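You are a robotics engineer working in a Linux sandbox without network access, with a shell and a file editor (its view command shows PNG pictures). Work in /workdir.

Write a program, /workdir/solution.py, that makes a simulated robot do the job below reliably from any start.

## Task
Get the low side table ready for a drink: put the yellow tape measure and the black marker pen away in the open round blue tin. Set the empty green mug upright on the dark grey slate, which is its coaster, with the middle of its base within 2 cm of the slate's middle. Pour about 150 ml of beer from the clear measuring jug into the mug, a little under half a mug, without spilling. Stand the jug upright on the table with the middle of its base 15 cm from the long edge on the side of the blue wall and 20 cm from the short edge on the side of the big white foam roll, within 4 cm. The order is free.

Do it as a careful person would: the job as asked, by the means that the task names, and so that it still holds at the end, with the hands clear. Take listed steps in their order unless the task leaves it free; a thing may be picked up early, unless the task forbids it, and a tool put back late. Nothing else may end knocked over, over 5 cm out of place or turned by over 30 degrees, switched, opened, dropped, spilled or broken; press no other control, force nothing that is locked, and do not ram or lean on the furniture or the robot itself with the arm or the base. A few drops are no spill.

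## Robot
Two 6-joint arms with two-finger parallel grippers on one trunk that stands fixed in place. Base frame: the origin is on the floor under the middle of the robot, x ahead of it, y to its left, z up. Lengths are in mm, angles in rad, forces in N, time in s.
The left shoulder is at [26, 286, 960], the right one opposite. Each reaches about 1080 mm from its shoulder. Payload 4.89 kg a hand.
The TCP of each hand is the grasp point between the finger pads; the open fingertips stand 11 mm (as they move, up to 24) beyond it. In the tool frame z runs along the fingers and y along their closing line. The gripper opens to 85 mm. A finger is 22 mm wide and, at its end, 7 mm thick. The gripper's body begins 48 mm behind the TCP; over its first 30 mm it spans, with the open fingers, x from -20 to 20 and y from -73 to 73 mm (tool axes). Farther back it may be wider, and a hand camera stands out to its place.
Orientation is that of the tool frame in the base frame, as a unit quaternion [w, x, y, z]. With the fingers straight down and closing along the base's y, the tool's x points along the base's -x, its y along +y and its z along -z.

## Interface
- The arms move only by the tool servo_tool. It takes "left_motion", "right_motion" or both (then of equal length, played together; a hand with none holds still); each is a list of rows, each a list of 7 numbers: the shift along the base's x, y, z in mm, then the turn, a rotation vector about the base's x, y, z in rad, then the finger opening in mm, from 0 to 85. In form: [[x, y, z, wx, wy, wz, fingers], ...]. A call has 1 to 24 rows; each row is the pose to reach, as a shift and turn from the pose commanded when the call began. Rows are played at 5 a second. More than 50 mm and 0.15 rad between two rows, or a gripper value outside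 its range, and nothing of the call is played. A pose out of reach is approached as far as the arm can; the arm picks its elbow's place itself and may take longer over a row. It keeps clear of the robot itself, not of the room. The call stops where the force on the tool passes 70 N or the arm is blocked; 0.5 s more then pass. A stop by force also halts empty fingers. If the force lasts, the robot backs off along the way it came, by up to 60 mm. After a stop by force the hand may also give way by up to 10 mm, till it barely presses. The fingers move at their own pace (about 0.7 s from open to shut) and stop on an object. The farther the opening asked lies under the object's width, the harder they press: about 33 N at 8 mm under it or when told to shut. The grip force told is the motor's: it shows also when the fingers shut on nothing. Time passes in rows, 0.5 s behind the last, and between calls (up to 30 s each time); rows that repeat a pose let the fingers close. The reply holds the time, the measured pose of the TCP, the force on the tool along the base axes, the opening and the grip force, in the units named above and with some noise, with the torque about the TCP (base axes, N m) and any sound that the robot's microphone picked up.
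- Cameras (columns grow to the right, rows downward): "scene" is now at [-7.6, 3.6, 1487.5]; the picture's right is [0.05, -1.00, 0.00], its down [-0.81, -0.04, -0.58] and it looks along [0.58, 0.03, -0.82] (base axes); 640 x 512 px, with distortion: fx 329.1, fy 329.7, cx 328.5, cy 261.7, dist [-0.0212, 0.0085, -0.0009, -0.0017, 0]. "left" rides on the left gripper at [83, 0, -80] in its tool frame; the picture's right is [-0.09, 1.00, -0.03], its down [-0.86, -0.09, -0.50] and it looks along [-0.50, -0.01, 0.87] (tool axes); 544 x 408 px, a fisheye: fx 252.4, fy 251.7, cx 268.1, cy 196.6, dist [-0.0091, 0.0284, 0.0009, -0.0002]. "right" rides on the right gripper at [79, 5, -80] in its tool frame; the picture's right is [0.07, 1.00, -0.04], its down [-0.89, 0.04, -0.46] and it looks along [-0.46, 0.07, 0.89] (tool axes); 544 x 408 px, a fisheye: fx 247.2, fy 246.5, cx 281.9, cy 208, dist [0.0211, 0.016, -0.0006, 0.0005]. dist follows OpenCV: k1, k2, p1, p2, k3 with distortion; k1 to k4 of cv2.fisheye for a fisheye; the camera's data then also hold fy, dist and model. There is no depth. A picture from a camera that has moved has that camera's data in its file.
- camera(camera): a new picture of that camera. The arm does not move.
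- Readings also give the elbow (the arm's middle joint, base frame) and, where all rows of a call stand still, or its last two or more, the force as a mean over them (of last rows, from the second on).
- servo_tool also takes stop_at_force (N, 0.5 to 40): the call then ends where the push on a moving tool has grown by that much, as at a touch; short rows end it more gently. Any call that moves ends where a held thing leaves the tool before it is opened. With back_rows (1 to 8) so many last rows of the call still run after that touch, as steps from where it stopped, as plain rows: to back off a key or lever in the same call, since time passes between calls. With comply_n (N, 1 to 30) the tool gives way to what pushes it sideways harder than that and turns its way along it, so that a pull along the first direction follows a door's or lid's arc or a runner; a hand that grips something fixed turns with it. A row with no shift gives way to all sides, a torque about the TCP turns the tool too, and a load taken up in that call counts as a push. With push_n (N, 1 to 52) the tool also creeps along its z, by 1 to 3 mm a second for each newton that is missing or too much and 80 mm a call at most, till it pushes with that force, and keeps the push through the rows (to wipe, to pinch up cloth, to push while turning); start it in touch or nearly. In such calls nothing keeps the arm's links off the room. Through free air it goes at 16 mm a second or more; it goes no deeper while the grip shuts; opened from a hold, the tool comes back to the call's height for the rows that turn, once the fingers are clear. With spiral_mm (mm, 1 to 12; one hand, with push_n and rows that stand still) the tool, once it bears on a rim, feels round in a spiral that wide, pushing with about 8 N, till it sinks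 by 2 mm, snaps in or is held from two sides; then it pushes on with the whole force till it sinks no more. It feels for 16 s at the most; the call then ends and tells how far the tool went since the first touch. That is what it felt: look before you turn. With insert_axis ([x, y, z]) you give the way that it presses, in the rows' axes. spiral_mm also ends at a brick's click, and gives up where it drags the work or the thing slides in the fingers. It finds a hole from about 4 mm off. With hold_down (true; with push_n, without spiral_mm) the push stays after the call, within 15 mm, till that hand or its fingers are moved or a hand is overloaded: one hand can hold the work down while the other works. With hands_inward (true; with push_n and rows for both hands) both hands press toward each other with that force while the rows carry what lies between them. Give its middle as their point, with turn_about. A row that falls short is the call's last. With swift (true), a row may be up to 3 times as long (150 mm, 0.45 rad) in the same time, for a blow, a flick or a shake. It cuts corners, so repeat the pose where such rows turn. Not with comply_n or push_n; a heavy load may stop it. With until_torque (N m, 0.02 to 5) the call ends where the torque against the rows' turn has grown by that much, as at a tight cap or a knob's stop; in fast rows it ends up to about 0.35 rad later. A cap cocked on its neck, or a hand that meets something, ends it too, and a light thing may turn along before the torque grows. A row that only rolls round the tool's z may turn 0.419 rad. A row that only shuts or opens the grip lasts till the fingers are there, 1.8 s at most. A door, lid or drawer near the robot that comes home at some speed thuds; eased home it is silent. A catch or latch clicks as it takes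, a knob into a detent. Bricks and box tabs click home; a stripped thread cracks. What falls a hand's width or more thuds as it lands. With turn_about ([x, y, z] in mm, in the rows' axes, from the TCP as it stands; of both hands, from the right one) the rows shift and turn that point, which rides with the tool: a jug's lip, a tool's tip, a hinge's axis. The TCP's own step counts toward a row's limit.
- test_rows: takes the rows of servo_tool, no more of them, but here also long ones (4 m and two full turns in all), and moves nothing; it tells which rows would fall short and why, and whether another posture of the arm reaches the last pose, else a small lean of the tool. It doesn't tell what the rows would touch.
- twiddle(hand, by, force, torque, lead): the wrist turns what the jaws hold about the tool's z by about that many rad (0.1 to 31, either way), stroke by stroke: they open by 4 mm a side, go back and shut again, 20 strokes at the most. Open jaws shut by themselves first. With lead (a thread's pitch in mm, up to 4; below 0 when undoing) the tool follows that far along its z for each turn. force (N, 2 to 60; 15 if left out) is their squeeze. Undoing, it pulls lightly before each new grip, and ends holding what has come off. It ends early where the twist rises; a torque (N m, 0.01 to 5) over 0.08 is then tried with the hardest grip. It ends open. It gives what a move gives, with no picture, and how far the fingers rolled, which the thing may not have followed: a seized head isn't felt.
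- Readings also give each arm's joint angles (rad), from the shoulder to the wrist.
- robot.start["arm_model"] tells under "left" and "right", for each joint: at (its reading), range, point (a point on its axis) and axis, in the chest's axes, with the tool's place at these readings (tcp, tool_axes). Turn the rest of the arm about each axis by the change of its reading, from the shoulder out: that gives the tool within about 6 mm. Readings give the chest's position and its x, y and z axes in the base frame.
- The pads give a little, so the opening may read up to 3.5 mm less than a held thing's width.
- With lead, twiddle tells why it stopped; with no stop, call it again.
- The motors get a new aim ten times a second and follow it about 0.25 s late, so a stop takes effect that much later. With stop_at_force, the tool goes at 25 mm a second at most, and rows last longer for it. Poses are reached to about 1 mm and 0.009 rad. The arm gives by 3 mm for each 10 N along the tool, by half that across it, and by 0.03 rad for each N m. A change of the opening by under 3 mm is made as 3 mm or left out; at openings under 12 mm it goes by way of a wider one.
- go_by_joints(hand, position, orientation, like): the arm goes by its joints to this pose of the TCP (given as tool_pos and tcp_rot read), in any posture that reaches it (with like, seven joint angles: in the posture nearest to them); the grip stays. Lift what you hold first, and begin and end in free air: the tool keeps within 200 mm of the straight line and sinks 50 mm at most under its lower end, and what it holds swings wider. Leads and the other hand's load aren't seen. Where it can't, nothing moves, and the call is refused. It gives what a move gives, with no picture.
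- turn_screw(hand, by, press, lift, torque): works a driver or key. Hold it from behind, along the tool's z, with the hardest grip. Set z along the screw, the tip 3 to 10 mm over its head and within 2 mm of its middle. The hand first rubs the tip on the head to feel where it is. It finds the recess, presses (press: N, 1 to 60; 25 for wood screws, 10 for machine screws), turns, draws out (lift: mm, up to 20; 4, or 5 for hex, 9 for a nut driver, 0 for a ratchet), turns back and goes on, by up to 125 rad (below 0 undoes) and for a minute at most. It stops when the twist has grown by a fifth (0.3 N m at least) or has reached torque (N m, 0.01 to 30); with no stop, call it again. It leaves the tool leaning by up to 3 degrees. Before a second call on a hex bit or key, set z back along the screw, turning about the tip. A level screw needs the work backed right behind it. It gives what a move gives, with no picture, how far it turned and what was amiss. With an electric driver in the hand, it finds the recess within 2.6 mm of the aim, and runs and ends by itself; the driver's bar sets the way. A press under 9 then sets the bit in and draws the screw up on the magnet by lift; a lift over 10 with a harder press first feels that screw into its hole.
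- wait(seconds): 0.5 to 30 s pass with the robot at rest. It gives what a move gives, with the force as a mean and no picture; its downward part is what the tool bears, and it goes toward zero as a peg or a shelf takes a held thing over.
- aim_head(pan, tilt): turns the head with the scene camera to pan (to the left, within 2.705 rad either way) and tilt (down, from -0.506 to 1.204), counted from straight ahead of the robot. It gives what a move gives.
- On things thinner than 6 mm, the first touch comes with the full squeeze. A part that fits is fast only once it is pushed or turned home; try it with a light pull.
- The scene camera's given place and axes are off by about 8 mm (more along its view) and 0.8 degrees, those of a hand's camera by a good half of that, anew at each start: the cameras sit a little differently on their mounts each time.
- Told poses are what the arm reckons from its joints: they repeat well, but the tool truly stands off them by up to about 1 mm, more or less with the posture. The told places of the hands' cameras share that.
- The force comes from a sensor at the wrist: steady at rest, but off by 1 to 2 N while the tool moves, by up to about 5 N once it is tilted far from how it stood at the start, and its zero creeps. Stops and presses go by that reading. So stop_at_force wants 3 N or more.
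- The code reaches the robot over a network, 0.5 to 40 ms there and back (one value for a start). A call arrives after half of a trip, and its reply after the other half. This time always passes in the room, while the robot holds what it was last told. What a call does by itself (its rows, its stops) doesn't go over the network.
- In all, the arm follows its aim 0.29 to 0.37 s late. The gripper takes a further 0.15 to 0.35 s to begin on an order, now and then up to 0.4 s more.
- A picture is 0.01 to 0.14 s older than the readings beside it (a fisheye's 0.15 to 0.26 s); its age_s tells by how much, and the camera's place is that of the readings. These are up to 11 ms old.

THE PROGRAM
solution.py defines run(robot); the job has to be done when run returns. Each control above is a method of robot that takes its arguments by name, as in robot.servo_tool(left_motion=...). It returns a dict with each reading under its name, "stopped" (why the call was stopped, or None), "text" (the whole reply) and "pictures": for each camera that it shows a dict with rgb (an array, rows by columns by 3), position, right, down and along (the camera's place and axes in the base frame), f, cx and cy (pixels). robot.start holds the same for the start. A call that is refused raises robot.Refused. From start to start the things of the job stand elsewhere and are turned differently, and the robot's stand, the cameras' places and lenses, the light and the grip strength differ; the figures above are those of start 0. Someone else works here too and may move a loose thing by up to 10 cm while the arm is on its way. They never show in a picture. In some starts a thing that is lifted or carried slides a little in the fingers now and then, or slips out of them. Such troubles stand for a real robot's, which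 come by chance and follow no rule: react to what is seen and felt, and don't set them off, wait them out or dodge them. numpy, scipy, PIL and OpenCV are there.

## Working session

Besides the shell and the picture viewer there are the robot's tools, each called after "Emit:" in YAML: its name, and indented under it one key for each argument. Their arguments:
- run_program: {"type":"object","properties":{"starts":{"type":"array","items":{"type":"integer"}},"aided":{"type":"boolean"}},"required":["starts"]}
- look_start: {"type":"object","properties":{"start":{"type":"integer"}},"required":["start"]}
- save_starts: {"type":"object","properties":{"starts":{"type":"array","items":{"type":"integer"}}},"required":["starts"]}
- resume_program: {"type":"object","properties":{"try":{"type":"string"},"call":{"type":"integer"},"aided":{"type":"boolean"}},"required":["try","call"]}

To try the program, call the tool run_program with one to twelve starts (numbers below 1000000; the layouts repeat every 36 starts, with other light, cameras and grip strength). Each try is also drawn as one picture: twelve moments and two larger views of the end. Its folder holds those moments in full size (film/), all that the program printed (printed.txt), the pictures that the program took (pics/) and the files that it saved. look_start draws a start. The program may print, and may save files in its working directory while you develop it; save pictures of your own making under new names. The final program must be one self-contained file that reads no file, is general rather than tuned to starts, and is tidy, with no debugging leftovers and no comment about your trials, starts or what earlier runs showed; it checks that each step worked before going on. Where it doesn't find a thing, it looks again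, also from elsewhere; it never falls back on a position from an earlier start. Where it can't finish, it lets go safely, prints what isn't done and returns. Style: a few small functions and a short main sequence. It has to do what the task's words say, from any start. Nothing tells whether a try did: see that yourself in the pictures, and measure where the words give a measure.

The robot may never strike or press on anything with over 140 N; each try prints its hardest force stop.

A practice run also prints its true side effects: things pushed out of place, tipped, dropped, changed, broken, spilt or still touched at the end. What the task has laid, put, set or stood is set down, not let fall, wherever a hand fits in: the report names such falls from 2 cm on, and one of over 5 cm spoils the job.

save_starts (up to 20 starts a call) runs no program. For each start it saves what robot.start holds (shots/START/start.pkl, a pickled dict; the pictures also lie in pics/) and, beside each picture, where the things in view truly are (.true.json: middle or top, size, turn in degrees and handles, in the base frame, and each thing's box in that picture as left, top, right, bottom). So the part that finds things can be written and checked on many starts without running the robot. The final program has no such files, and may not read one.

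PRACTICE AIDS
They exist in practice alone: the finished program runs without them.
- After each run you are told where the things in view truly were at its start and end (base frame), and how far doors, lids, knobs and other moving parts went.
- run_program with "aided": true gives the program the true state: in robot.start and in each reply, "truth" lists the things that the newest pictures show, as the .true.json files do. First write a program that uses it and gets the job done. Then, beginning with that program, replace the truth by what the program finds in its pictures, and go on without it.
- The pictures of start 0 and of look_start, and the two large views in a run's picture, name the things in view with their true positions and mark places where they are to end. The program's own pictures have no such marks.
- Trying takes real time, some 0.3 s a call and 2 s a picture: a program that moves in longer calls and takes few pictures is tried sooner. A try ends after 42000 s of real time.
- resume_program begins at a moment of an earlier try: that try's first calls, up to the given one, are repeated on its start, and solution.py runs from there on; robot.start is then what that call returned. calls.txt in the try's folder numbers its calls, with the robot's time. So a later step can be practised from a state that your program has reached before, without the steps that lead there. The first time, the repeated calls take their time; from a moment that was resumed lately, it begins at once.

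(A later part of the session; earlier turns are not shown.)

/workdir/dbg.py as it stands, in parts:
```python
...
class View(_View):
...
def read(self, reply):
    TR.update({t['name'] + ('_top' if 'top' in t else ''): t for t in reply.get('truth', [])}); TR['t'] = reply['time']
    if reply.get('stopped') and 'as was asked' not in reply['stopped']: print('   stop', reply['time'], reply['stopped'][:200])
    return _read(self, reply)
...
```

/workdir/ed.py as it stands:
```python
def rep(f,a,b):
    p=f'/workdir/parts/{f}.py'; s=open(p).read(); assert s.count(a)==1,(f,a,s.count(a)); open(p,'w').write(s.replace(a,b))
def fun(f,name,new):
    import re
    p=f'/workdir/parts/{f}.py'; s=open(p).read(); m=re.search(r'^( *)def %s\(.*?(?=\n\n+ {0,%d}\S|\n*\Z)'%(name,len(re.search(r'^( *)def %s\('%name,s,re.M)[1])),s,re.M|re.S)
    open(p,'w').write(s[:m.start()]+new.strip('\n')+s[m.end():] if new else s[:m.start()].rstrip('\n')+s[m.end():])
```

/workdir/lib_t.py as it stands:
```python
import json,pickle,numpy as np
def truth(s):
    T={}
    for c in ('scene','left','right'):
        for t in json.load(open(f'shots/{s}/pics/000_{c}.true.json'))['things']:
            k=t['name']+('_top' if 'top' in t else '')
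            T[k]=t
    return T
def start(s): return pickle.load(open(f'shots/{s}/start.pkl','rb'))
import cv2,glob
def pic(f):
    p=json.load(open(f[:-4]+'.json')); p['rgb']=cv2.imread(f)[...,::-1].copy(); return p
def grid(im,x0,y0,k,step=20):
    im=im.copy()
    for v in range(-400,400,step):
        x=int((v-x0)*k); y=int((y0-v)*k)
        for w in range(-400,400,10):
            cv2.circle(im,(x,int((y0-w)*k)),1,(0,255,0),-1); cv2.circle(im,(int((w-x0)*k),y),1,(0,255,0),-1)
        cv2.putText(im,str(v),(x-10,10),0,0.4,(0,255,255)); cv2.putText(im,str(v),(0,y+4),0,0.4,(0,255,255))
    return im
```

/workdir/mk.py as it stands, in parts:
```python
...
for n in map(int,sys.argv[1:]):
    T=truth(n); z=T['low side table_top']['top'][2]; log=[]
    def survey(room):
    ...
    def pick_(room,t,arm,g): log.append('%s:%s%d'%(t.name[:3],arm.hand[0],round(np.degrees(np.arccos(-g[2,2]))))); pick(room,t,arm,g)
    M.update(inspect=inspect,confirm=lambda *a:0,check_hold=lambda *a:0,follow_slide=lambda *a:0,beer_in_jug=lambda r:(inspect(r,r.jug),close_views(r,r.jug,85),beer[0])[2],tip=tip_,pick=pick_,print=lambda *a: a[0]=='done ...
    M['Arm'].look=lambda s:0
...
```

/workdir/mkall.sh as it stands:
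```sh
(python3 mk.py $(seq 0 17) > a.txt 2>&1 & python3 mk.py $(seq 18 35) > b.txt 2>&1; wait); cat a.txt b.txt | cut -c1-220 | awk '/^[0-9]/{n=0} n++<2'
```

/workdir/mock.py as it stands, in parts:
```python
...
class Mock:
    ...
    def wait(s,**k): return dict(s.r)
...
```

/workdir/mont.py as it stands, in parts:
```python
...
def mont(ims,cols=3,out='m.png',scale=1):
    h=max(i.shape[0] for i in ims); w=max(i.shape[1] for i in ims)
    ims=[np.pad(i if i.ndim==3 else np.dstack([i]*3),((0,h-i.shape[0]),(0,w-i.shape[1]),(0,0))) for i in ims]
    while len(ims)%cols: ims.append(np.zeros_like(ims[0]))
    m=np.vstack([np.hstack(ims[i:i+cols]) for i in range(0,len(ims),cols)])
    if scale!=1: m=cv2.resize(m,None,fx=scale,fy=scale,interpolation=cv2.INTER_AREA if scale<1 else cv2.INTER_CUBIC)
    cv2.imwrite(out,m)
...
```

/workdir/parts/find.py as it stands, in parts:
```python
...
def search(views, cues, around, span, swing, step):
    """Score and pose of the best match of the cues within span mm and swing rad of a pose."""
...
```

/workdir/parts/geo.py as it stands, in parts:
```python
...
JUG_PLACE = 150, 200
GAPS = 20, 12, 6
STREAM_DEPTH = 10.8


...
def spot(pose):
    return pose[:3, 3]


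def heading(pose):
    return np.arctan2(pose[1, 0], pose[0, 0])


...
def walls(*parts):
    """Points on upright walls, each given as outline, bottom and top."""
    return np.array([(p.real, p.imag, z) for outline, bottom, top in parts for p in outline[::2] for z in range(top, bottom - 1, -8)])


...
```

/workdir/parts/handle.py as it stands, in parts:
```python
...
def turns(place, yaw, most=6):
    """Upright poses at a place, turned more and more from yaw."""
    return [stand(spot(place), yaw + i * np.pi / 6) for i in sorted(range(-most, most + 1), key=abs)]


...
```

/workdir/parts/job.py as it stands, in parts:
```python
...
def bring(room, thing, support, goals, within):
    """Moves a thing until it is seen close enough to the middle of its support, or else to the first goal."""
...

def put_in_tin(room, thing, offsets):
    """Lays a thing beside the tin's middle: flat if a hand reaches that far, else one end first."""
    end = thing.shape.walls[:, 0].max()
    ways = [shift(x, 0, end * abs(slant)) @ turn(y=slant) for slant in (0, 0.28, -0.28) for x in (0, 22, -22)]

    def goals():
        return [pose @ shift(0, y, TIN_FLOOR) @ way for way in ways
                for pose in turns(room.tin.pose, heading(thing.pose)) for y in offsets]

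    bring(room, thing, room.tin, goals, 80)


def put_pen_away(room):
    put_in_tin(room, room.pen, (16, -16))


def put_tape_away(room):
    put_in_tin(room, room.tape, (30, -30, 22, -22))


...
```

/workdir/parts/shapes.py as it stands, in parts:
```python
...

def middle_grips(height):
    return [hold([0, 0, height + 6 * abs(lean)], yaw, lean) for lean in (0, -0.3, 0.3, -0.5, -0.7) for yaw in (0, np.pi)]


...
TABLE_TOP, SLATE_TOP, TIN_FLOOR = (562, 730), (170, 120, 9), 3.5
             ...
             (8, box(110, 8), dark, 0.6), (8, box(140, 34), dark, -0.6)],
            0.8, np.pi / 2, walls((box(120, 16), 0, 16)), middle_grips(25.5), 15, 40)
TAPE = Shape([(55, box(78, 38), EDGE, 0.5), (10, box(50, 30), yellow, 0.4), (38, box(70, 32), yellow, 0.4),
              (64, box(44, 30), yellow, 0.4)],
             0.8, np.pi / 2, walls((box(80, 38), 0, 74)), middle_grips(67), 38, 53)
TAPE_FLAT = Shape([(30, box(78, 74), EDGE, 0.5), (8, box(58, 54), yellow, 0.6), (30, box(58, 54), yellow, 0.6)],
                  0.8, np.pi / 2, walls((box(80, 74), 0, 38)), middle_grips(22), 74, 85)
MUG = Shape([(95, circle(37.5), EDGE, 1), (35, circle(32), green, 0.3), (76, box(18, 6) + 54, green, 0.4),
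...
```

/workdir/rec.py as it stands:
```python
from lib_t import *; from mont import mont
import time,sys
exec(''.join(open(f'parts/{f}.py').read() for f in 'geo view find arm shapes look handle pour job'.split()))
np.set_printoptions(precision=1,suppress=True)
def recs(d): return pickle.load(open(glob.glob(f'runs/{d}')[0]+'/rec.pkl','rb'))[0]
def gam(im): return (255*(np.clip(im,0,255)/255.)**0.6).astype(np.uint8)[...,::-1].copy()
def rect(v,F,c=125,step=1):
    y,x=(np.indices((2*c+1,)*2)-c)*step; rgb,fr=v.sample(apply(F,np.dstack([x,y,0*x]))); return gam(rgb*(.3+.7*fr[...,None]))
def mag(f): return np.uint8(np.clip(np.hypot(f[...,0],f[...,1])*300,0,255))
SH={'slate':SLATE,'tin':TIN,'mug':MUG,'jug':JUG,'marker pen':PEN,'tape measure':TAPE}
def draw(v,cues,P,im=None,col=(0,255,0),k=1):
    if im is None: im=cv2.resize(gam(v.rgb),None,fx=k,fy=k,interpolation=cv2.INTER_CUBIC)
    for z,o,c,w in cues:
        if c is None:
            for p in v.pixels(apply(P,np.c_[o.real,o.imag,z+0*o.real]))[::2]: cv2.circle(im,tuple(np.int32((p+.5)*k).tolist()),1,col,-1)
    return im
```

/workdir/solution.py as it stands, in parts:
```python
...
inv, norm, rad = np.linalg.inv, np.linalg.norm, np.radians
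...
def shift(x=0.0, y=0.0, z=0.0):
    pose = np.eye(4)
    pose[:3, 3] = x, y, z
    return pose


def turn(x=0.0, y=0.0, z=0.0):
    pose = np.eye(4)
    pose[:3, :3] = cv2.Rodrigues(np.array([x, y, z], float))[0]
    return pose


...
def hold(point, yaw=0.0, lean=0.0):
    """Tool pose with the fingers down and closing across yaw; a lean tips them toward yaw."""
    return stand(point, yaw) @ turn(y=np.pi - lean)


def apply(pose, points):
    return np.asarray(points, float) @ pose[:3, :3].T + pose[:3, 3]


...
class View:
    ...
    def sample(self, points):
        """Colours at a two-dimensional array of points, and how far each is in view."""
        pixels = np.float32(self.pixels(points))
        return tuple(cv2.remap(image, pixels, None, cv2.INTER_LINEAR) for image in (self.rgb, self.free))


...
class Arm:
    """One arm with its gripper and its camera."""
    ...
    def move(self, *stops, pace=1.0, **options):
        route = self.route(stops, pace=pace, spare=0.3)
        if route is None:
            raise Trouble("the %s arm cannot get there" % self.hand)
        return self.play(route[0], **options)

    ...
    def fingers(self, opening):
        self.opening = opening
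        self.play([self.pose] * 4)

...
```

```bash
cd /workdir && cat mont.py; sed -n 262,276p runs/017_start137/calls.txt; python3 - <<'P'
from rec import *
R=recs('017_start137')
ims=[]
for r in R:
    if r[0]=='confirm' and r[1]=='tape measure':
        v=View(*r[2][0]); ims.append(draw(v,TAPE.cues,r[3]))
        print(spot(r[3]),np.degrees(heading(r[3])), spot(r[5]),np.degrees(heading(r[5])),'tool',spot(r[2][0][1]),np.degrees(heading(r[2][0][1])))
for r in R:
    if r[1]=='tin': print(r[0],spot(r[3]))
import cv2
cv2.imwrite('m.png',np.vstack([np.hstack(ims[0:3]),np.hstack(ims[5:8])]))
P
```

```text
import cv2,numpy as np,sys,glob
def mont(ims,cols=3,out='m.png',scale=1):
    h=max(i.shape[0] for i in ims); w=max(i.shape[1] for i in ims)
    ims=[np.pad(i if i.ndim==3 else np.dstack([i]*3),((0,h-i.shape[0]),(0,w-i.shape[1]),(0,0))) for i in ims]
    while len(ims)%cols: ims.append(np.zeros_like(ims[0]))
    m=np.vstack([np.hstack(ims[i:i+cols]) for i in range(0,len(ims),cols)])
    if scale!=1: m=cv2.resize(m,None,fx=scale,fy=scale,interpolation=cv2.INTER_AREA if scale<1 else cv2.INTER_CUBIC)
    cv2.imwrite(out,m)
if __name__=='__main__':
    mont([cv2.imread(f) for f in sys.argv[3:]],int(sys.argv[1]),scale=float(sys.argv[2]))
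262 455.5 s camera
263 458.0 s servo_tool
264 461.1 s servo_tool
265 464.8 s servo_tool
266 466.4 s servo_tool
267 467.6 s servo_tool
268 468.5 s servo_tool
269 472.0 s servo_tool
270 473.1 s wait
271 473.1 s camera
272 475.2 s servo_tool
273 476.2 s wait
274 476.2 s camera
275 478.1 s servo_tool
276 479.1 s wait
[639.3 231.5 443. ] 22.25926507704439 [636. 230. 444.] -156.0 tool [639.6 231.9 580.1] -157.85321367227786
[639.3 231.5 443. ] 22.25926507704439 [636. 230. 444.] -156.0 tool [639.3 231.8 510.1] -157.98675748612888
[641.3 240.1 443. ] 14.759265077044384 [637. 239. 444.] -166.0 tool [641.1 240.2 580.2] -165.52299446608222
[641.3 240.1 443. ] 14.759265077044384 [637. 239. 444.] -166.0 tool [641.2 239.9 509.9] -165.06816248185476
[661.3 226.9 443. ] 19.687836505615806 [657. 226. 444.] -160.0 tool [661.2 227.1 579.9] -160.07714249037403
[661.3 226.9 443. ] 19.687836505615806 [657. 226. 444.] -160.0 tool [661.1 227.  510.4] -160.07680993313582
[678.3 218.1 443. ] 19.687836505615806 [674. 217. 444.] -162.0 tool [678.8 218.8 579.9] -160.0768590864732
[678.3 218.1 443. ] 19.687836505615806 [674. 217. 444.] -162.0 tool [678.6 217.4 509.6] -160.66071643179117
locate [771.  138.2 443. ]
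locate [839.3 211.1 443. ]
confirm [839.3 211.1 443. ]
locate [839.3 211.1 443. ]
locate [840.3 210.2 443. ]
locate [840.3 210.2 443. ]
locate [840.3 210.2 443. ]
locate [840.3 210.2 443. ]
locate [840.3 210.2 443. ]
locate [771.  138.2 443. ]
locate [838.7 211.6 443. ]
locate [839.9 209.7 443. ]
locate [771.  138.2 444.5]
locate [769.5 138.1 441.5]
locate [834.9 209.7 441.5]
locate [769.5 137.6 446. ]
locate [771.1 136.8 440. ]
locate [835.9 209.8 440. ]
locate [771.2 135.3 440. ]
locate [769.5 138.1 446. ]
locate [837.3 210.4 446. ]
locate [769.6 136.6 441.5]
locate [771.  138.2 443. ]
locate [839.3 211.1 443. ]
locate [771.  138.2 443. ]
locate [771.  138.2 441.5]
locate [839.3 211.1 441.5]
locate [771.  138.2 443. ]
locate [771.  137.8 444.5]
```

View /workdir/m.png

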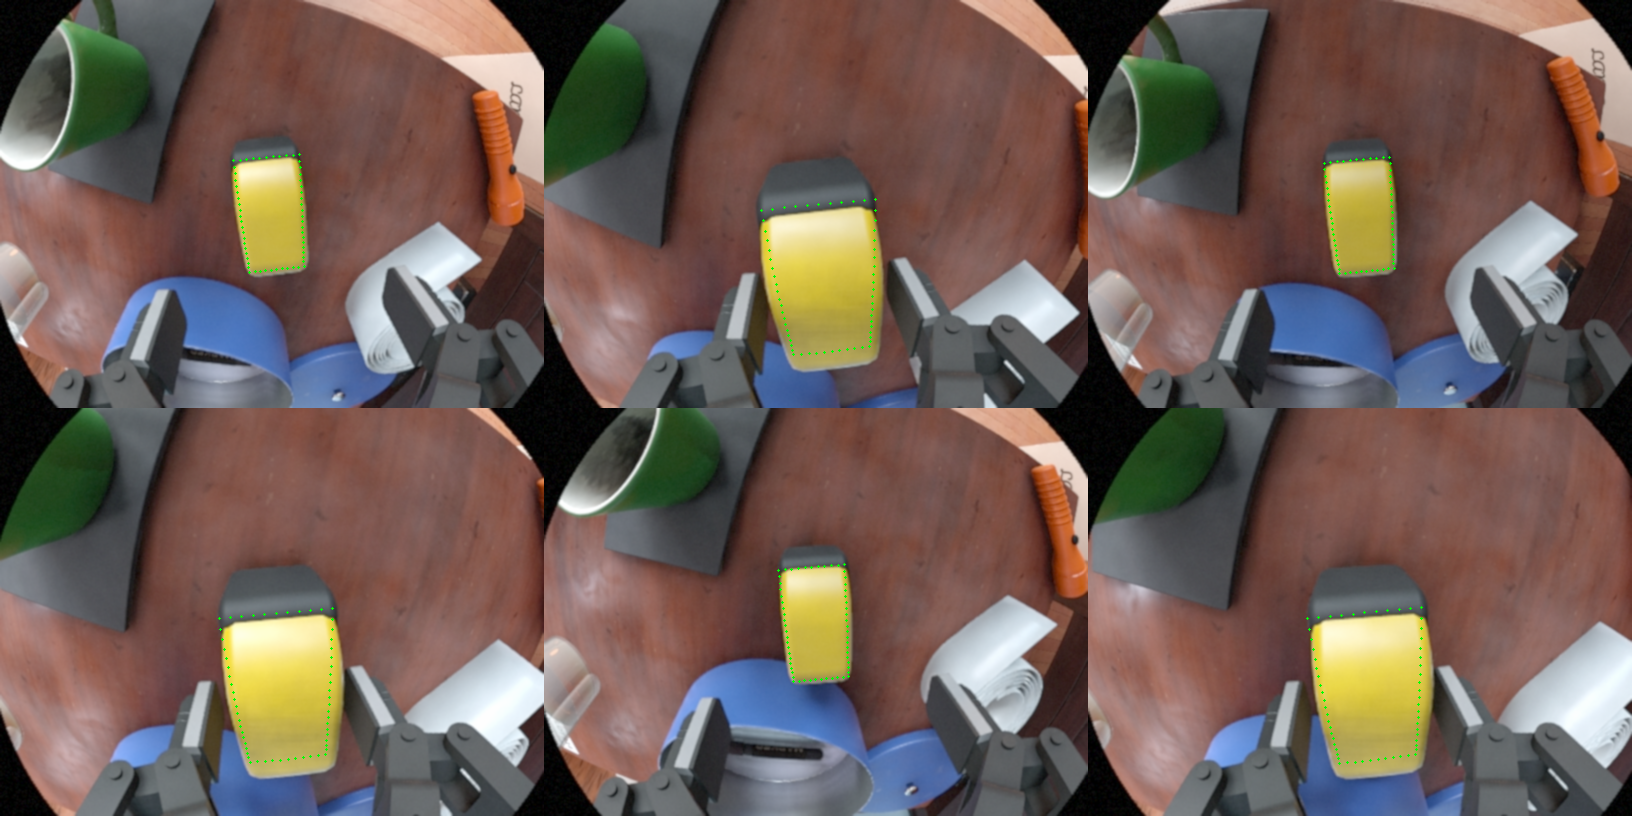

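```bash
cd /workdir && python3 - <<'P'
from rec import *
ims=[]
for d in ('017_start137','017_start12','017_start34','017_start200','017_start301'):
  R=recs(d)
  T=[r[5] for r in R if r[1]=='tape measure' and r[5] is not None][0]
  c=[]
  for r in R[:14]:
    for a in r[2]:
        cam=spot(inv(T)@shift(*a[0]['position']))-[0,0,37]
        c.append((abs(cam[1])/norm(cam)**2,id(a[0]['rgb']),a,cam))
  c.sort(key=lambda x:-x[0]); n=0; seen=set()
  for s,i,a,cam in c:
    if round(s,6) in seen: continue
    seen.add(round(s,6))
    v=View(*a); F=T@shift(0,19*np.sign(cam[1]),37)@turn(x=-np.pi/2)
    if v.sample(apply(F,[[[0,0,0]]]))[1][0,0]<1: continue
    ims.append(rect(v,F,150,0.4)); n+=1
    if n==2: break
mont(ims,5)
P
cat parts/{geo,view,find,arm}.py > solution.py; cat >> solution.py <<'P'

np.set_printoptions(precision=1, suppress=True)
def run(robot):
    a = Arm(robot, 'left'); a.opening = 53; p0 = a.pose.copy()
    def rep(tag):
        r = robot.camera(camera='left'); w = robot.wait(seconds=0.5)
        t = [t for t in r['truth'] if t['name'] == 'tape measure']
        print(tag, t and (apply(inv(a.pose), t[0]['centre']), t[0].get('tilt')), 'w', w['left_gripper_width'], 'g', w['left_grasp_force'], 'F', w['left_force'])
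    for z in (67, 55, 48, 40, 67):
        a.move(shift(z=z - 67) @ p0, pace=0.4, stop_at_force=6); q = a.pose.copy()
        rep('open %d' % z); a.fingers(0); rep(' shut')
        a.move(shift(z=12) @ q, pace=0.4); rep(' up')
        for i in range(2):
            a.move(shift(-40, 0, 12) @ q, shift(z=12) @ q, pace=0.6); rep(' moved')
        a.move(shift(z=-10) @ q, pace=0.3, stop_at_force=4); a.fingers(53)
P
```

```text
(no output)
```

View /workdir/m.png

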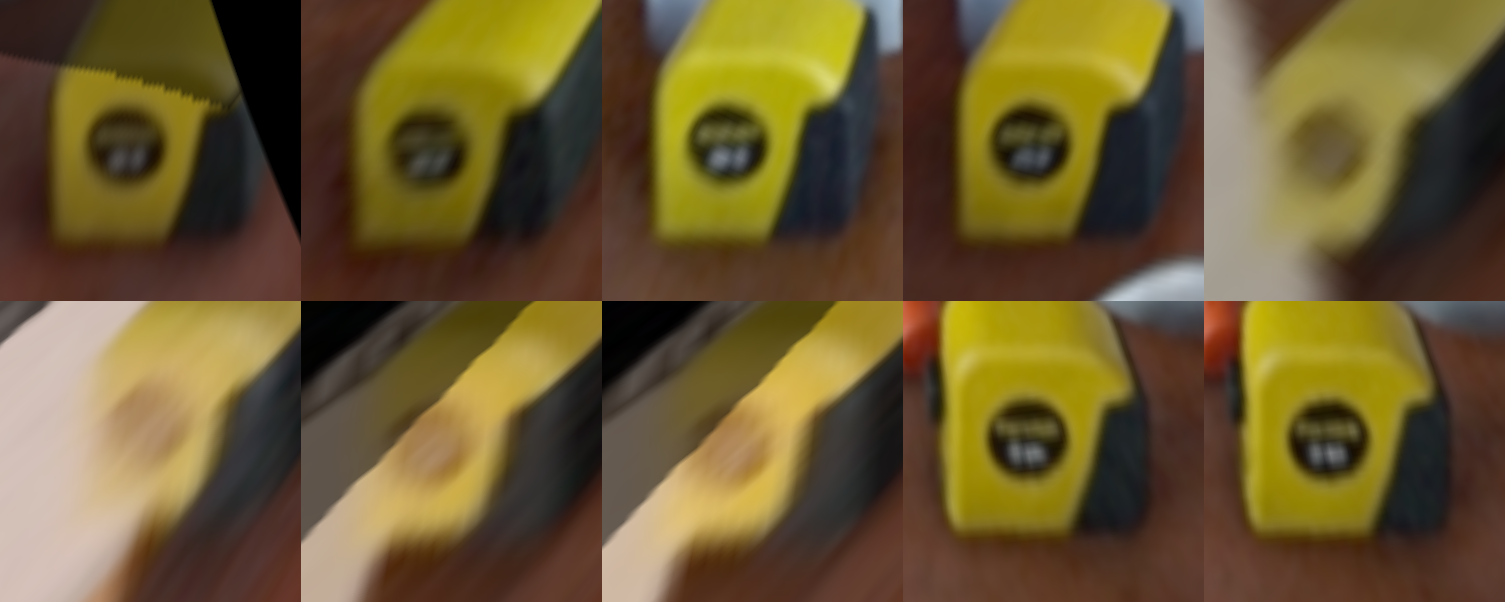

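Emit:
resume_program:
  try: "017_start137"
  call: 175
  aided: true

```text
start 137: the program ran to its end; ended at 410 s after 85 calls; force stops 0; side effects: none; picture: runs/018_start137/film.png
truly, at the start (base frame, mm): tape measure middle [636.0, 230.0, 481.0], turned -156.0 degrees; biscuit tin middle [837.0, 210.0, 486.0], turned 5.0 degrees; marker pen middle [624.0, -85.0, 452.0], turned 5.0 degrees; mug middle [632.0, -204.0, 491.0], turned 5.0 degrees; slate top [587.0, 83.0, 453.0], turned 178.0 degrees; measuring jug middle [832.0, -56.0, 516.0], turned 114.0 degrees; low side table top [773.0, 134.0, 444.0], turned 5.0 degrees; marker cap middle [630.0, -133.0, 452.0], turned 5.0 degrees; packing foam roll middle [650.0, -541.0, 435.0], turned 5.0 degrees; plastic strip coil middle [701.0, 397.0, 480.0], turned 19.0 degrees
truly, at the end (base frame, mm): tape measure middle [640.0, 233.0, 481.0], turned -158.0 degrees; biscuit tin middle [837.0, 210.0, 486.0], turned 5.0 degrees; marker pen middle [855.0, 218.0, 456.0], turned 5.0 degrees; mug middle [571.0, 82.0, 500.0], turned -173.0 degrees; slate top [587.0, 83.0, 453.0], turned 178.0 degrees; measuring jug middle [832.0, -56.0, 516.0], turned 114.0 degrees; low side table top [773.0, 134.0, 444.0], turned 5.0 degrees; slate middle [587.0, 83.0, 448.0], turned 178.0 degrees; plastic strip coil middle [701.0, 397.0, 480.0], turned 19.0 degrees; torch button middle [531.0, 441.0, 481.0], slid to -0.0 (shut 0.0, open 2.0); orange torch middle [527.0, 436.0, 463.0], turned 47.0 degrees; lid middle [900.0, 416.0, 460.0], turned 5.0 degrees
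truly, parts that move: torch button slides from 0 (shut) to 2 (open) mm: -0 at the start, -0 to -0 on the way, -0 at the end; tool case lid turns from 0 (shut) to 105 (open) degrees: -0 at the start, -0 to -0 on the way, -0 at the end; dark cabinet left door turns from 0 (shut) to 100 (open) degrees: 0 at the start, 0 to 0 on the way, 0 at the end; dark cabinet right door turns from 0 (shut) to 100 (open) degrees: 0 at the start, 0 to 0 on the way, 0 at the end; receiver carton flap turns from 0 (shut) to 150 (open) degrees: 15.9 at the start, 15.9 to 15.9 on the way, 15.9 at the end
open 67 (array([ 3.6, -0.5, 29.1]), 0) w 53.2 g 0.0 F [1.0, 0.3, 0.1]
 shut (array([ 4.6,  0.1, 29.3]), 0) w 37.9 g 38.7 F [-0.2, 0.0, 0.6]
 up (array([ 4. , -0.1, 29.1]), 0) w 37.9 g 38.7 F [0.7, -0.5, -4.2]
 moved (array([-1. , -0. , 42.7]), 0) w 37.9 g 39.0 F [-1.4, -0.6, 4.5]
 moved (array([-0.4,  0.6, 42.7]), 0) w 37.9 g 39.2 F [1.0, 2.3, 4.9]
open 55 (array([-0.3, -0.5, 17. ]), 0) w 53.6 g 0.1 F [0.8, 0.2, -0.7]
 shut (array([-0.6,  0.4, 17.1]), 0) w 37.9 g 38.8 F [-0.6, -0.3, 0.3]
 up (array([-0.3,  0.4, 17.3]), 0) w 37.9 g 38.6 F [0.2, -0.6, -3.3]
 moved (array([-0.3,  0.3, 17.8]), 0) w 37.9 g 38.8 F [0.2, 0.0, -2.3]
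 moved (array([-0.6,  0.2, 17.2]), 0) w 37.9 g 38.8 F [0.0, 0.0, -3.0]
open 48 (array([-1.5,  1.1, 10.4]), 0) w 53.2 g 0.0 F [-0.2, 0.4, -0.1]
 shut (array([-1.1,  0. , 10.4]), 0) w 37.9 g 38.5 F [-0.7, 0.1, 3.5]
 up (array([-1.4,  0.5, 10.3]), 0) w 37.9 g 38.5 F [0.6, -0.1, -3.8]
 moved (array([-1.6,  0.3, 15.4]), 2) w 37.9 g 38.4 F [0.0, -0.5, -3.5]
 moved (array([-1.3,  0.1, 15.9]), 2) w 37.9 g 38.3 F [-0.3, -0.6, -3.4]
open 40 (array([-0.6, -0.1,  2.6]), 0) w 53.2 g 0.0 F [0.6, 0.0, 0.2]
 shut (array([-0.7, -0.1,  2.6]), 0) w 41.2 g 37.5 F [0.8, -0.1, 0.1]
 up (array([-0.3,  0.2,  3.2]), 0) w 41.2 g 37.2 F [0.4, -1.0, -3.8]
 moved (array([0.1, 0.2, 2.7]), 0) w 41.2 g 37.5 F [-0.2, 0.3, -3.4]
 moved (array([-0.5,  0.3,  2.8]), 0) w 41.2 g 37.1 F [0.8, 0.2, -3.4]
open 67 (array([-0.9, -0.8, 28.9]), 0) w 53.2 g 0.1 F [0.7, 0.1, -0.3]
 shut (array([-0.3,  0.5, 29. ]), 0) w 37.9 g 39.0 F [0.1, 0.3, -0.8]
 up (array([-0.8,  0.3, 29.7]), 0) w 37.9 g 39.0 F [0.1, -0.2, -3.1]
 moved (array([-0.8,  0.6, 29.3]), 0) w 37.9 g 38.4 F [0.3, 0.4, -3.7]
 moved (array([-0.6,  0.5, 29.6]), 0) w 37.9 g 38.7 F [0.4, -0.5, -3.3]
```

```bash
cd /workdir && for d in runs/0{08,09,10,11,12,13,14,15,16,17}_*; do echo -n "$(basename $d): "; python3 - $d <<'P'
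import re,sys
s=open(sys.argv[1]+'/printed.txt').read()
out=[]
for m in re.finditer(r'PICK (\w+)(.*?)(?=PICK|\Z)',s,re.S):
    t=re.search(r'SET \[(.*?)\]',m[2]); l=re.search(r'row (\d+).*left the tool',m[2])
    out.append(m[1][:3]+':'+('OUT r'+l[1] if l else '%.0f'%float(t[1].split()[2]) if t else '?'))
print(*out)
P
done
```

```text
008_start3: 
009_start3: 
010_start1: 
010_start10: 
010_start13: 
010_start15: 
010_start30: 
010_start34: 
011_start12: 
011_start2: 
011_start33: 
011_start8: 
012_start12: 
012_start2: 
013_start2: mug:1 mar:0 tap:-1 jug:0
014_start12: mug:0 mar:1 tap:1 jug:5
014_start18: mug:2 mar:0 tap:-2 jug:0 jug:-0 jug:1 jug:-0 jug:-1 jug:-0
014_start22: mug:0 mar:0 tap:0 jug:1
014_start33: mug:1 mar:-1 tap:-2 jug:1 jug:-1 jug:-1 jug:-1 jug:0
014_start34: mug:1 mar:0 tap:0 jug:7 jug:4
014_start8: mug:1 mar:0 tap:-2 jug:0 jug:1 jug:-1 jug:-2 jug:0
015_start3: mug:1 mar:0 tap:6 jug:2 jug:8
015_start33: mug:2 mar:-3 tap:-2 jug:3
015_start4: mug:2 mar:0 tap:1 jug:3
015_start8: mug:1 mar:0 tap:-2 jug:0 jug:0 jug:1
016_start12: mug:2 mar:0 tap:10 jug:0 jug:6 jug:?
016_start137: mug:1 mar:OUT r10 mar:0 tap:7 jug:4 jug:0 jug:0 jug:0 jug:1
016_start18: mug:1 mar:0 tap:-2 jug:1 jug:-1 jug:-0
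016_start22: mug:1 mar:0 tap:0 jug:2
016_start34: mug:1 mar:0 tap:1 jug:?
016_start69: mug:1 mar:-1 tap:-2 jug:2
017_start12: mug:8 mar:1 tap:OUT r6 jug:-0
017_start137: mug:0 mar:-0 tap:OUT r7 tap:OUT r10 tap:OUT r10 tap:? jug:2
017_start200: mug:5 mar:0 tap:4 jug:31 jug:1
017_start301: mug:1 mar:0 tap:1 jug:2
017_start34: mug:0 mar:0 tap:4 jug:1 jug:1
017_start402: mug:2 mar:0 tap:1 jug:6 jug:8
017_start503: mug:6 mar:OUT r7 mar:0 tap:1 jug:2
017_start604: mug:1 mar:-1 tap:5 jug:-1
```

```bash
cd /workdir && cat parts/{geo,view,find,arm}.py > solution.py; cat >> solution.py <<'P'

np.set_printoptions(precision=1, suppress=True)
def run(robot):
    a = Arm(robot, 'left'); a.opening = 53; yaw = heading(a.pose)
    def rep(tag):
        r = robot.camera(camera='left')
        t = [t for t in r['truth'] if t['name'] == 'tape measure']
        if tag: print(tag, t and apply(inv(a.pose), t[0]['centre']), t and t[0].get('tilt'), 'w', a.width, end=' | ')
        return t[0]
    for z in (48,) * 7:
        t = rep('')
        if t.get('tilt', 0) > 10: return
        q = hold([*t['centre'][:2], 443.5 + z], rad(t['yaw'] + 180))
        a.move(shift(z=60) @ q); a.move(q, pace=0.4, stop_at_force=6)
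        a.fingers(0)
        try:
            a.move(shift(z=115) @ q, pace=0.4); rep('up')
            a.move(shift(150, 0, 115) @ q, pace=0.6); rep('out')
            a.move(shift(z=115) @ q, pace=0.6); rep('back')
            a.move(shift(z=-10) @ q, pace=0.3, stop_at_force=4); rep('down')
        except Trouble as e: print(e); rep('lost')
        print()
        a.fingers(53); a.move(shift(z=60) @ a.pose)
P
```

```text
(no output)
```

Emit:
resume_program:
  try: "017_start137"
  call: 175
  aided: true

```text
start 137: the program ran to its end; ended at 486 s after 98 calls; force stops 0; side effects: none; picture: runs/019_start137/film.png
truly, at the start (base frame, mm): tape measure middle [636.0, 230.0, 481.0], turned -156.0 degrees; biscuit tin middle [837.0, 210.0, 486.0], turned 5.0 degrees; marker pen middle [624.0, -85.0, 452.0], turned 5.0 degrees; mug middle [632.0, -204.0, 491.0], turned 5.0 degrees; slate top [587.0, 83.0, 453.0], turned 178.0 degrees; measuring jug middle [832.0, -56.0, 516.0], turned 114.0 degrees; low side table top [773.0, 134.0, 444.0], turned 5.0 degrees; marker cap middle [630.0, -133.0, 452.0], turned 5.0 degrees; packing foam roll middle [650.0, -541.0, 435.0], turned 5.0 degrees; plastic strip coil middle [701.0, 397.0, 480.0], turned 19.0 degrees
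truly, at the end (base frame, mm): tape measure middle [636.0, 232.0, 481.0], turned -156.0 degrees; biscuit tin middle [837.0, 210.0, 486.0], turned 5.0 degrees; marker pen middle [855.0, 218.0, 456.0], turned 5.0 degrees; mug middle [571.0, 82.0, 500.0], turned -173.0 degrees; slate top [587.0, 83.0, 453.0], turned 178.0 degrees; measuring jug middle [832.0, -56.0, 516.0], turned 114.0 degrees; low side table top [773.0, 134.0, 444.0], turned 5.0 degrees; slate middle [587.0, 83.0, 448.0], turned 178.0 degrees; plastic strip coil middle [701.0, 397.0, 480.0], turned 19.0 degrees; torch button middle [531.0, 441.0, 481.0], slid to -0.0 (shut 0.0, open 2.0); orange torch middle [527.0, 436.0, 463.0], turned 47.0 degrees; lid middle [900.0, 416.0, 460.0], turned 5.0 degrees
truly, parts that move: torch button slides from 0 (shut) to 2 (open) mm: -0 at the start, -0 to -0 on the way, -0 at the end
up [ 0.8 -0.1 16.5] 1 w 37.9 | out [ 0.4 -0.3 16.8] 1 w 37.9 | back [ 0.1  0.1 22. ] 1 w 37.9 | down [ 0.4  0.1 22.1] 1 w 37.9 | 
up [ 0.9  0.7 11. ] 0 w 37.9 | out [ 0.5  0.3 17.2] 1 w 37.9 | back [ 0.4  0.6 17.2] 1 w 37.9 | down [ 0.1  0.5 17.1] 0 w 37.9 | 
up [ 0.5 -0.3 15.8] 1 w 37.9 | out [ 0.6 -0.  15.2] 1 w 37.9 | back [ 0.3  0.7 15.8] 1 w 37.9 | down [ 0.9  0.4 15.7] 0 w 37.9 | 
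up [-1.5  0.5 11.6] 0 w 37.9 | out [-0.9  0.7 11.9] 0 w 37.9 | back [-1.4  0.5 11.3] 0 w 37.9 | down [-1.3  0.1 17.1] 2 w 37.9 | 
up [-1.2  0.2 10.6] 0 w 37.9 | out [-0.5  0.1 11.3] 0 w 37.9 | back [-0.9 -0.2 10.7] 0 w 37.9 | down [-0.9  0.6 10.8] 0 w 37.9 | 
up [ 0.7  0.1 11.1] 1 w 37.9 | out [ 0.2  0.  11.8] 1 w 37.9 | back [ 0.6  0.5 16.2] 0 w 37.9 | down [ 0.3  0.2 16.1] 0 w 37.9 | 
up [-0.5 -0.1 10.3] 1 w 37.9 | out [-0.7  0.2 10.9] 1 w 37.9 | back [-1.1 -0.3 10.5] 1 w 37.9 | down [-0.6 -0.3 10.3] 0 w 37.9 |
```

```bash
cd /workdir && python3 - <<'P'
from ed import *
fun('shapes','middle_grips','''
def middle_grips(height, rise=6):
    """Grips across a thing's middle; leaning ones lie higher by rise mm a radian."""
    return [hold([0, 0, height + rise * abs(lean)], yaw, lean) for lean in (0, -0.3, 0.3, -0.5, -0.7) for yaw in (0, np.pi)]
''')
rep('shapes','middle_grips(67)','middle_grips(48, 20)')
fun('job','put_in_tin','''
def put_in_tin(room, thing, other, offsets):
    """Lays a thing beside the tin's middle, in line with the other: flat if a hand reaches that far, else one end first."""
    end = thing.shape.walls[:, 0].max()
    ways = [shift(x, 0, end * abs(slant)) @ turn(y=slant) for slant in (0, 0.28, -0.28) for x in (0, 22, -22)]

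    def goals():
        yaw = heading(thing.pose)
        if other.pose is not None:
            yaw += (heading(other.pose) - yaw) % TURN_STEP
        return [pose @ shift(0, y, TIN_FLOOR) @ way for way in ways for pose in turns(room.tin.pose, yaw) for y in offsets]

    bring(room, thing, room.tin, goals, 80)
''')
rep('job','put_in_tin(room, room.pen, (16, -16))','put_in_tin(room, room.pen, room.tape, (16, -16))')
rep('job','put_in_tin(room, room.tape, (30, -30, 22, -22))','put_in_tin(room, room.tape, room.pen, (23, -23, 29, -29))')
rep('handle','yaw + i * np.pi / 6','yaw + i * TURN_STEP')
rep('geo','GAPS = 20, 12, 6\n','GAPS = 20, 12, 6\nTURN_STEP = np.pi / 6\n')
P
sed -i "s/    M.update(inspect=inspect,/    def set_(room,arm,goal):\n        t=arm.load\n        if t is room.tape: tr=obstacles(room,t); log.append('gap %.0f %.0f s%.0f'%(tr.query(apply(goal,t.shape.walls))[0].min(),tr.query(apply(goal@arm.grip,hand_points(50)))[0].min(),np.degrees(np.arccos(goal[2,2]))))\n        set_down(room,arm,goal)\n    M.update(set_down=set_,inspect=inspect,/" mk.py; time ./mkall.sh
```

```text
bash: ./mkall.sh: Permission denied

real	0m0.001s
user	0m0.001s
sys	0m0.000s
```

```bash
cd /workdir && time bash mkall.sh
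```

```text
0 4s cpu, sim 354s mug:r0 mar:l0 tap:l29 gap 12 13 s0 jug:r4 h-25
1 8s cpu, sim 340s mug:r0 mar:l0 tap:l0 gap 12 13 s16 jug:r4 h-75
2 9s cpu, sim 335s mug:r0 mar:l0 tap:r29 gap 12 13 s0 jug:r4 h-25
3 5s cpu, sim 352s mug:r0 mar:l0 tap:l0 gap 12 14 s16 jug:r4 h-15
4 5s cpu, sim 353s mug:r0 mar:l0 tap:l0 gap 12 13 s16 jug:r4 h-25
5 5s cpu, sim 340s mug:r0 mar:l0 tap:l0 gap 12 14 s16 jug:r4 h-25
6 7s cpu, sim 352s mug:r0 mar:l0 tap:l0 gap 12 13 s16 jug:r4 h-15
7 7s cpu, sim 355s mug:r0 mar:l0 tap:l0 gap 12 14 s16 jug:r4 h-15
8 5s cpu, sim 359s mug:r0 mar:l17 tap:l0 gap 12 13 s16 jug:r15 jug:r4 h-15
9 8s cpu, sim 347s mug:r0 mar:l0 tap:l0 gap 12 14 s16 jug:r4 h-25
10 6s cpu, sim 374s mug:r0 mar:l17 tap:l0 gap 12 13 s16 jug:r4 jug:r4 h-15
11 8s cpu, sim 348s mug:r0 mar:l0 tap:l0 gap 12 14 s16 jug:r4 h-15
12 5s cpu, sim 368s mug:r0 mar:l0 tap:l0 gap 12 13 s16 jug:r4 h-75
13 6s cpu, sim 382s mug:r0 mar:l0 tap:l0 gap 12 13 s16 jug:r4 h-75
14 6s cpu, sim 374s mug:r0 mar:l0 tap:l0 gap 12 14 s16 jug:r4 h-25
15 7s cpu, sim 355s mug:r0 mar:l0 tap:l0 gap 12 13 s16 jug:r4 h-15
16 6s cpu, sim 338s mug:r0 mar:l0 tap:l0 gap 12 14 s16 jug:r4 h-15
17 6s cpu, sim 343s mug:r0 mar:l0 tap:l29 gap 12 14 s0 jug:r4 h-75
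18 4s cpu, sim 381s mug:r0 mar:l0 tap:l17 gap 12 14 s16 jug:r4 jug:r4 h-15
19 8s cpu, sim 335s mug:r0 mar:l0 tap:l0 gap 12 13 s16 jug:r4 h-15
20 7s cpu, sim 350s mug:r0 mar:l0 tap:l0 gap 12 14 s16 jug:r4 h-15
21 7s cpu, sim 332s mug:r0 mar:l0 tap:l0 gap 12 13 s16 jug:r4 h-25
22 5s cpu, sim 351s mug:r0 mar:l0 tap:l0 gap 12 14 s16 jug:r4 h-25
23 4s cpu, sim 365s mug:r0 mar:l0 tap:l17 gap 12 10 s0 jug:r4 h-15
24 7s cpu, sim 358s mug:r0 mar:l0 tap:l0 gap 12 13 s16 jug:r4 h-25
25 7s cpu, sim 351s mug:r0 mar:l0 tap:l0 gap 12 13 s16 jug:r4 h-15
26 4s cpu, sim 364s mug:r0 mar:l0 tap:l0 gap 12 13 s16 jug:r4 h-25
27 8s cpu, sim 340s mug:r0 mar:l0 tap:l0 gap 12 14 s16 jug:r4 h-25
28 6s cpu, sim 336s mug:r0 mar:l0 tap:l0 gap 12 14 s16 jug:r4 h-15
29 7s cpu, sim 396s mug:r0 mar:l0 tap:l0 gap 12 13 s16 jug:r4 h-15
30 8s cpu, sim 405s mug:r0 mar:l0 tap:l0 gap 12 13 s16 jug:r4 jug:r4 h-15
31 7s cpu, sim 365s mug:r0 mar:l0 tap:l0 gap 12 13 s16 jug:r4 h-25
32 6s cpu, sim 349s mug:r0 mar:l0 tap:l0 gap 12 14 s16 jug:r4 h-25
33 5s cpu, sim 350s mug:r0 mar:r17 tap:r40 gap 12 14 s16 jug:r4 h-15
34 7s cpu, sim 362s mug:l0 mar:l0 tap:l0 gap 12 13 s16 jug:r4 jug:r4 h-25
35 9s cpu, sim 351s mug:r0 mar:l0 tap:l0 gap 12 13 s16 jug:r4 h-15
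real	1m56.021s
user	3m47.712s
sys	0m0.193s
```

```bash
cd /workdir && python3 - <<'P'
from ed import *
fun('shapes','middle_grips','''
def middle_grips(height, back, leans=(0, -0.3, 0.3, -0.5, -0.7)):
    """Grips that point at a thing's middle, with the TCP some way back from it."""
    return [hold([0, 0, height], yaw, lean) @ shift(z=-back - 11 * abs(lean)) for lean in leans for yaw in (0, np.pi)]
''')
rep('shapes','middle_grips(48, 20)','middle_grips(37, 11, (-0.42, 0.42, -0.25, 0, -0.7))')
rep('shapes','middle_grips(25.5)','middle_grips(8, 17.5)')
rep('shapes','middle_grips(22)','middle_grips(19, 3)')
P
time bash mkall.sh
```

```text
0 3s cpu, sim 353s mug:r0 mar:l17 tap:l24 gap 12 10 s0 jug:r4 h-25
1 7s cpu, sim 353s mug:r0 mar:l17 tap:l24 gap 12 10 s0 jug:r4 h-75
2 6s cpu, sim 331s mug:r0 mar:l17 tap:l24 gap 12 13 s16 jug:r4 h-25
3 4s cpu, sim 360s mug:r0 mar:l17 tap:l24 gap 12 10 s0 jug:r4 h-15
4 5s cpu, sim 373s mug:r0 mar:l17 tap:l24 gap 12 17 s16 jug:r4 h-25
5 4s cpu, sim 353s mug:r0 mar:l17 tap:l24 gap 12 10 s0 jug:r4 h-25
6 6s cpu, sim 351s mug:r0 mar:l17 tap:l24 gap 12 10 s0 jug:r4 h-15
7 7s cpu, sim 353s mug:r0 mar:l17 tap:l24 gap 12 10 s0 jug:r4 h-15
8 5s cpu, sim 374s mug:r0 mar:l17 tap:l24 gap 12 17 s16 jug:r15 jug:r4 h-15
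9 7s cpu, sim 348s mug:r0 mar:l17 tap:l24 gap 12 10 s0 jug:r4 h-25
10 6s cpu, sim 390s mug:r0 mar:l17 tap:l24 gap 12 10 s0 jug:r4 jug:r4 h-15
11 7s cpu, sim 350s mug:r0 mar:l17 tap:l24 gap 12 10 s0 jug:r4 h-15
12 4s cpu, sim 369s mug:r0 mar:l17 tap:l24 gap 12 10 s0 jug:r4 h-75
13 5s cpu, sim 402s mug:r0 mar:l17 tap:l24 gap 12 17 s16 jug:r4 h-75
14 5s cpu, sim 374s mug:r0 mar:l17 tap:l24 gap 12 10 s0 jug:r4 h-25
15 6s cpu, sim 364s mug:r0 mar:l17 tap:l24 gap 12 10 s0 jug:r4 h-15
16 4s cpu, sim 340s mug:r0 mar:l17 tap:l24 gap 12 10 s0 jug:r4 h-15
17 6s cpu, sim 344s mug:r0 mar:l17 tap:l40 gap 12 12 s16 jug:r4 h-75
18 3s cpu, sim 376s mug:r0 mar:l17 tap:l24 gap 12 16 s16 jug:r4 jug:r4 h-15
19 7s cpu, sim 350s mug:r0 mar:l17 tap:l24 gap 12 10 s0 jug:r4 h-15
20 6s cpu, sim 352s mug:r0 mar:l17 tap:l24 gap 12 10 s0 jug:r4 h-15
21 5s cpu, sim 339s mug:r0 mar:l17 tap:l24 gap 12 10 s0 jug:r4 h-25
22 5s cpu, sim 364s mug:r0 mar:l17 tap:l24 gap 12 10 s0 jug:r4 h-25
23 4s cpu, sim 353s mug:r0 mar:l17 tap:l24 gap 12 10 s0 jug:r4 h-15
24 6s cpu, sim 359s mug:r0 mar:l17 tap:l24 gap 12 10 s0 jug:r4 h-25
25 7s cpu, sim 358s mug:r0 mar:l17 tap:l24 gap 12 10 s0 jug:r4 h-15
26 3s cpu, sim 354s mug:r0 mar:l17 tap:l24 gap 12 17 s16 jug:r4 h-25
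27 7s cpu, sim 353s mug:r0 mar:l17 tap:l24 gap 12 10 s0 jug:r4 h-25
28 5s cpu, sim 327s mug:r0 mar:l17 tap:l24 gap 12 10 s0 jug:r4 h-15
29 6s cpu, sim 396s mug:r0 mar:l17 tap:l24 gap 12 17 s16 jug:r4 h-15
30 7s cpu, sim 386s mug:r0 mar:l17 tap:l24 gap 12 17 s16 jug:r4 jug:r4 h-15
31 6s cpu, sim 370s mug:r0 mar:l17 tap:l24 gap 12 10 s0 jug:r4 h-25
32 6s cpu, sim 351s mug:r0 mar:l17 tap:l24 gap 12 10 s0 jug:r4 h-25
33 83s cpu, sim 1518s mug:r0 mar:r0 mar:r17 mar:r29 
   put_pen_away: the marker pen does not stay at its place @put_pen_away:865>put_in_tin:861 mar:r17 mar:r29 mar:r17 
34 6s cpu, sim 364s mug:l0 mar:l17 tap:l24 gap 12 10 s0 jug:r4 jug:r4 h-25
35 7s cpu, sim 353s mug:r0 mar:l17 tap:l24 gap 12 10 s0 jug:r4 h-15
real	2m56.470s
user	4m32.418s
sys	0m0.174s
```

```bash
cd /workdir && python3 - <<'P'
from ed import *
fun('shapes','middle_grips','''
def middle_grips(height, back=0, leans=(0, -0.3, 0.3, -0.5, -0.7)):
    """Grips that point at a height over a thing's middle, with the TCP that far back from it."""
    return [hold([0, 0, height + 6 * abs(lean)], yaw, lean) @ shift(z=-back) for lean in leans for yaw in (0, np.pi)]
''')
rep('shapes','middle_grips(37, 11, (-0.42, 0.42, -0.25, 0, -0.7))','middle_grips(37, 13, (-0.5, 0.5, -0.3, 0.3, 0, -0.7))')
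rep('shapes','middle_grips(8, 17.5)','middle_grips(25.5)')
rep('shapes','middle_grips(19, 3)','middle_grips(22)')
from lib_t import *
for n in (29,0,36,1,37): print(n,truth(n)['low side table_top']['top'])
P
time bash mkall.sh
```

```text
29 [773.0, 134.0, 444.0]
0 [759.0, -52.0, 441.0]
36 [759.0, -52.0, 441.0]
1 [704.0, 29.0, 432.0]
37 [704.0, 29.0, 432.0]
0 4s cpu, sim 354s mug:r0 mar:l0 tap:l29 gap 12 16 s16 jug:r4 h-25
1 9s cpu, sim 343s mug:r0 mar:l0 tap:l29 gap 12 17 s16 jug:r4 h-75
2 9s cpu, sim 336s mug:r0 mar:l0 tap:r29 gap 12 13 s16 jug:r4 h-25
3 5s cpu, sim 361s mug:r0 mar:l0 tap:l29 gap 12 17 s16 jug:r4 h-15
4 6s cpu, sim 373s mug:r0 mar:l0 tap:l29 gap 12 16 s16 jug:r4 h-25
5 5s cpu, sim 344s mug:r0 mar:l0 tap:l29 gap 12 17 s16 jug:r4 h-25
6 7s cpu, sim 353s mug:r0 mar:l0 tap:l29 gap 12 16 s16 jug:r4 h-15
7 8s cpu, sim 355s mug:r0 mar:l0 tap:l29 gap 12 17 s16 jug:r4 h-15
8 5s cpu, sim 375s mug:r0 mar:l17 tap:l29 gap 12 17 s16 jug:r15 jug:r4 h-15
9 9s cpu, sim 338s mug:r0 mar:l0 tap:l29 gap 12 17 s16 jug:r4 h-25
10 6s cpu, sim 376s mug:r0 mar:l17 tap:l29 gap 12 17 s16 jug:r4 jug:r4 h-15
11 8s cpu, sim 348s mug:r0 mar:l0 tap:l29 gap 12 17 s16 jug:r4 h-15
12 5s cpu, sim 368s mug:r0 mar:l0 tap:l29 gap 12 17 s16 jug:r4 h-75
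13 6s cpu, sim 404s mug:r0 mar:l0 tap:l29 gap 12 16 s16 jug:r4 h-75
14 6s cpu, sim 375s mug:r0 mar:l0 tap:l29 gap 12 17 s16 jug:r4 h-25
15 7s cpu, sim 357s mug:r0 mar:l0 tap:l29 gap 12 17 s16 jug:r4 h-15
16 5s cpu, sim 342s mug:r0 mar:l0 tap:l29 gap 12 17 s16 jug:r4 h-15
17 6s cpu, sim 343s mug:r0 mar:l0 tap:l29 gap 12 12 s16 jug:r4 h-75
18 3s cpu, sim 376s mug:r0 mar:l0 tap:l29 gap 12 17 s16 jug:r4 jug:r4 h-15
19 8s cpu, sim 336s mug:r0 mar:l0 tap:l29 gap 12 17 s16 jug:r4 h-15
20 7s cpu, sim 351s mug:r0 mar:l0 tap:l29 gap 12 17 s16 jug:r4 h-15
21 7s cpu, sim 341s mug:r0 mar:l0 tap:l29 gap 12 17 s16 jug:r4 h-25
22 6s cpu, sim 364s mug:r0 mar:l0 tap:l29 gap 12 17 s16 jug:r4 h-25
23 5s cpu, sim 352s mug:r0 mar:l0 tap:l29 gap 12 17 s16 jug:r4 h-15
24 7s cpu, sim 358s mug:r0 mar:l0 tap:l29 gap 12 16 s16 jug:r4 h-25
25 8s cpu, sim 351s mug:r0 mar:l0 tap:l29 gap 12 17 s16 jug:r4 h-15
26 4s cpu, sim 364s mug:r0 mar:l0 tap:l29 gap 12 16 s16 jug:r4 h-25
27 7s cpu, sim 339s mug:r0 mar:l0 tap:l29 gap 12 17 s16 jug:r4 h-25
28 6s cpu, sim 343s mug:r0 mar:l0 tap:l29 gap 12 17 s16 jug:r4 h-15
29 7s cpu, sim 397s mug:r0 mar:l0 tap:l29 gap 12 16 s16 jug:r4 h-15
30 9s cpu, sim 406s mug:r0 mar:l0 tap:l29 gap 12 17 s16 jug:r4 jug:r4 h-15
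31 7s cpu, sim 366s mug:r0 mar:l0 tap:l29 gap 12 17 s16 jug:r4 h-25
32 7s cpu, sim 350s mug:r0 mar:l0 tap:l29 gap 12 17 s16 jug:r4 h-25
33 5s cpu, sim 351s mug:r0 mar:r17 tap:r17 gap 12 9 s16 jug:r4 h-15
34 7s cpu, sim 362s mug:l0 mar:l0 tap:l29 gap 12 16 s16 jug:r4 jug:r4 h-25
35 8s cpu, sim 352s mug:r0 mar:l0 tap:l29 gap 12 17 s16 jug:r4 h-15
real	1m59.031s
user	3m54.101s
sys	0m0.187s
```

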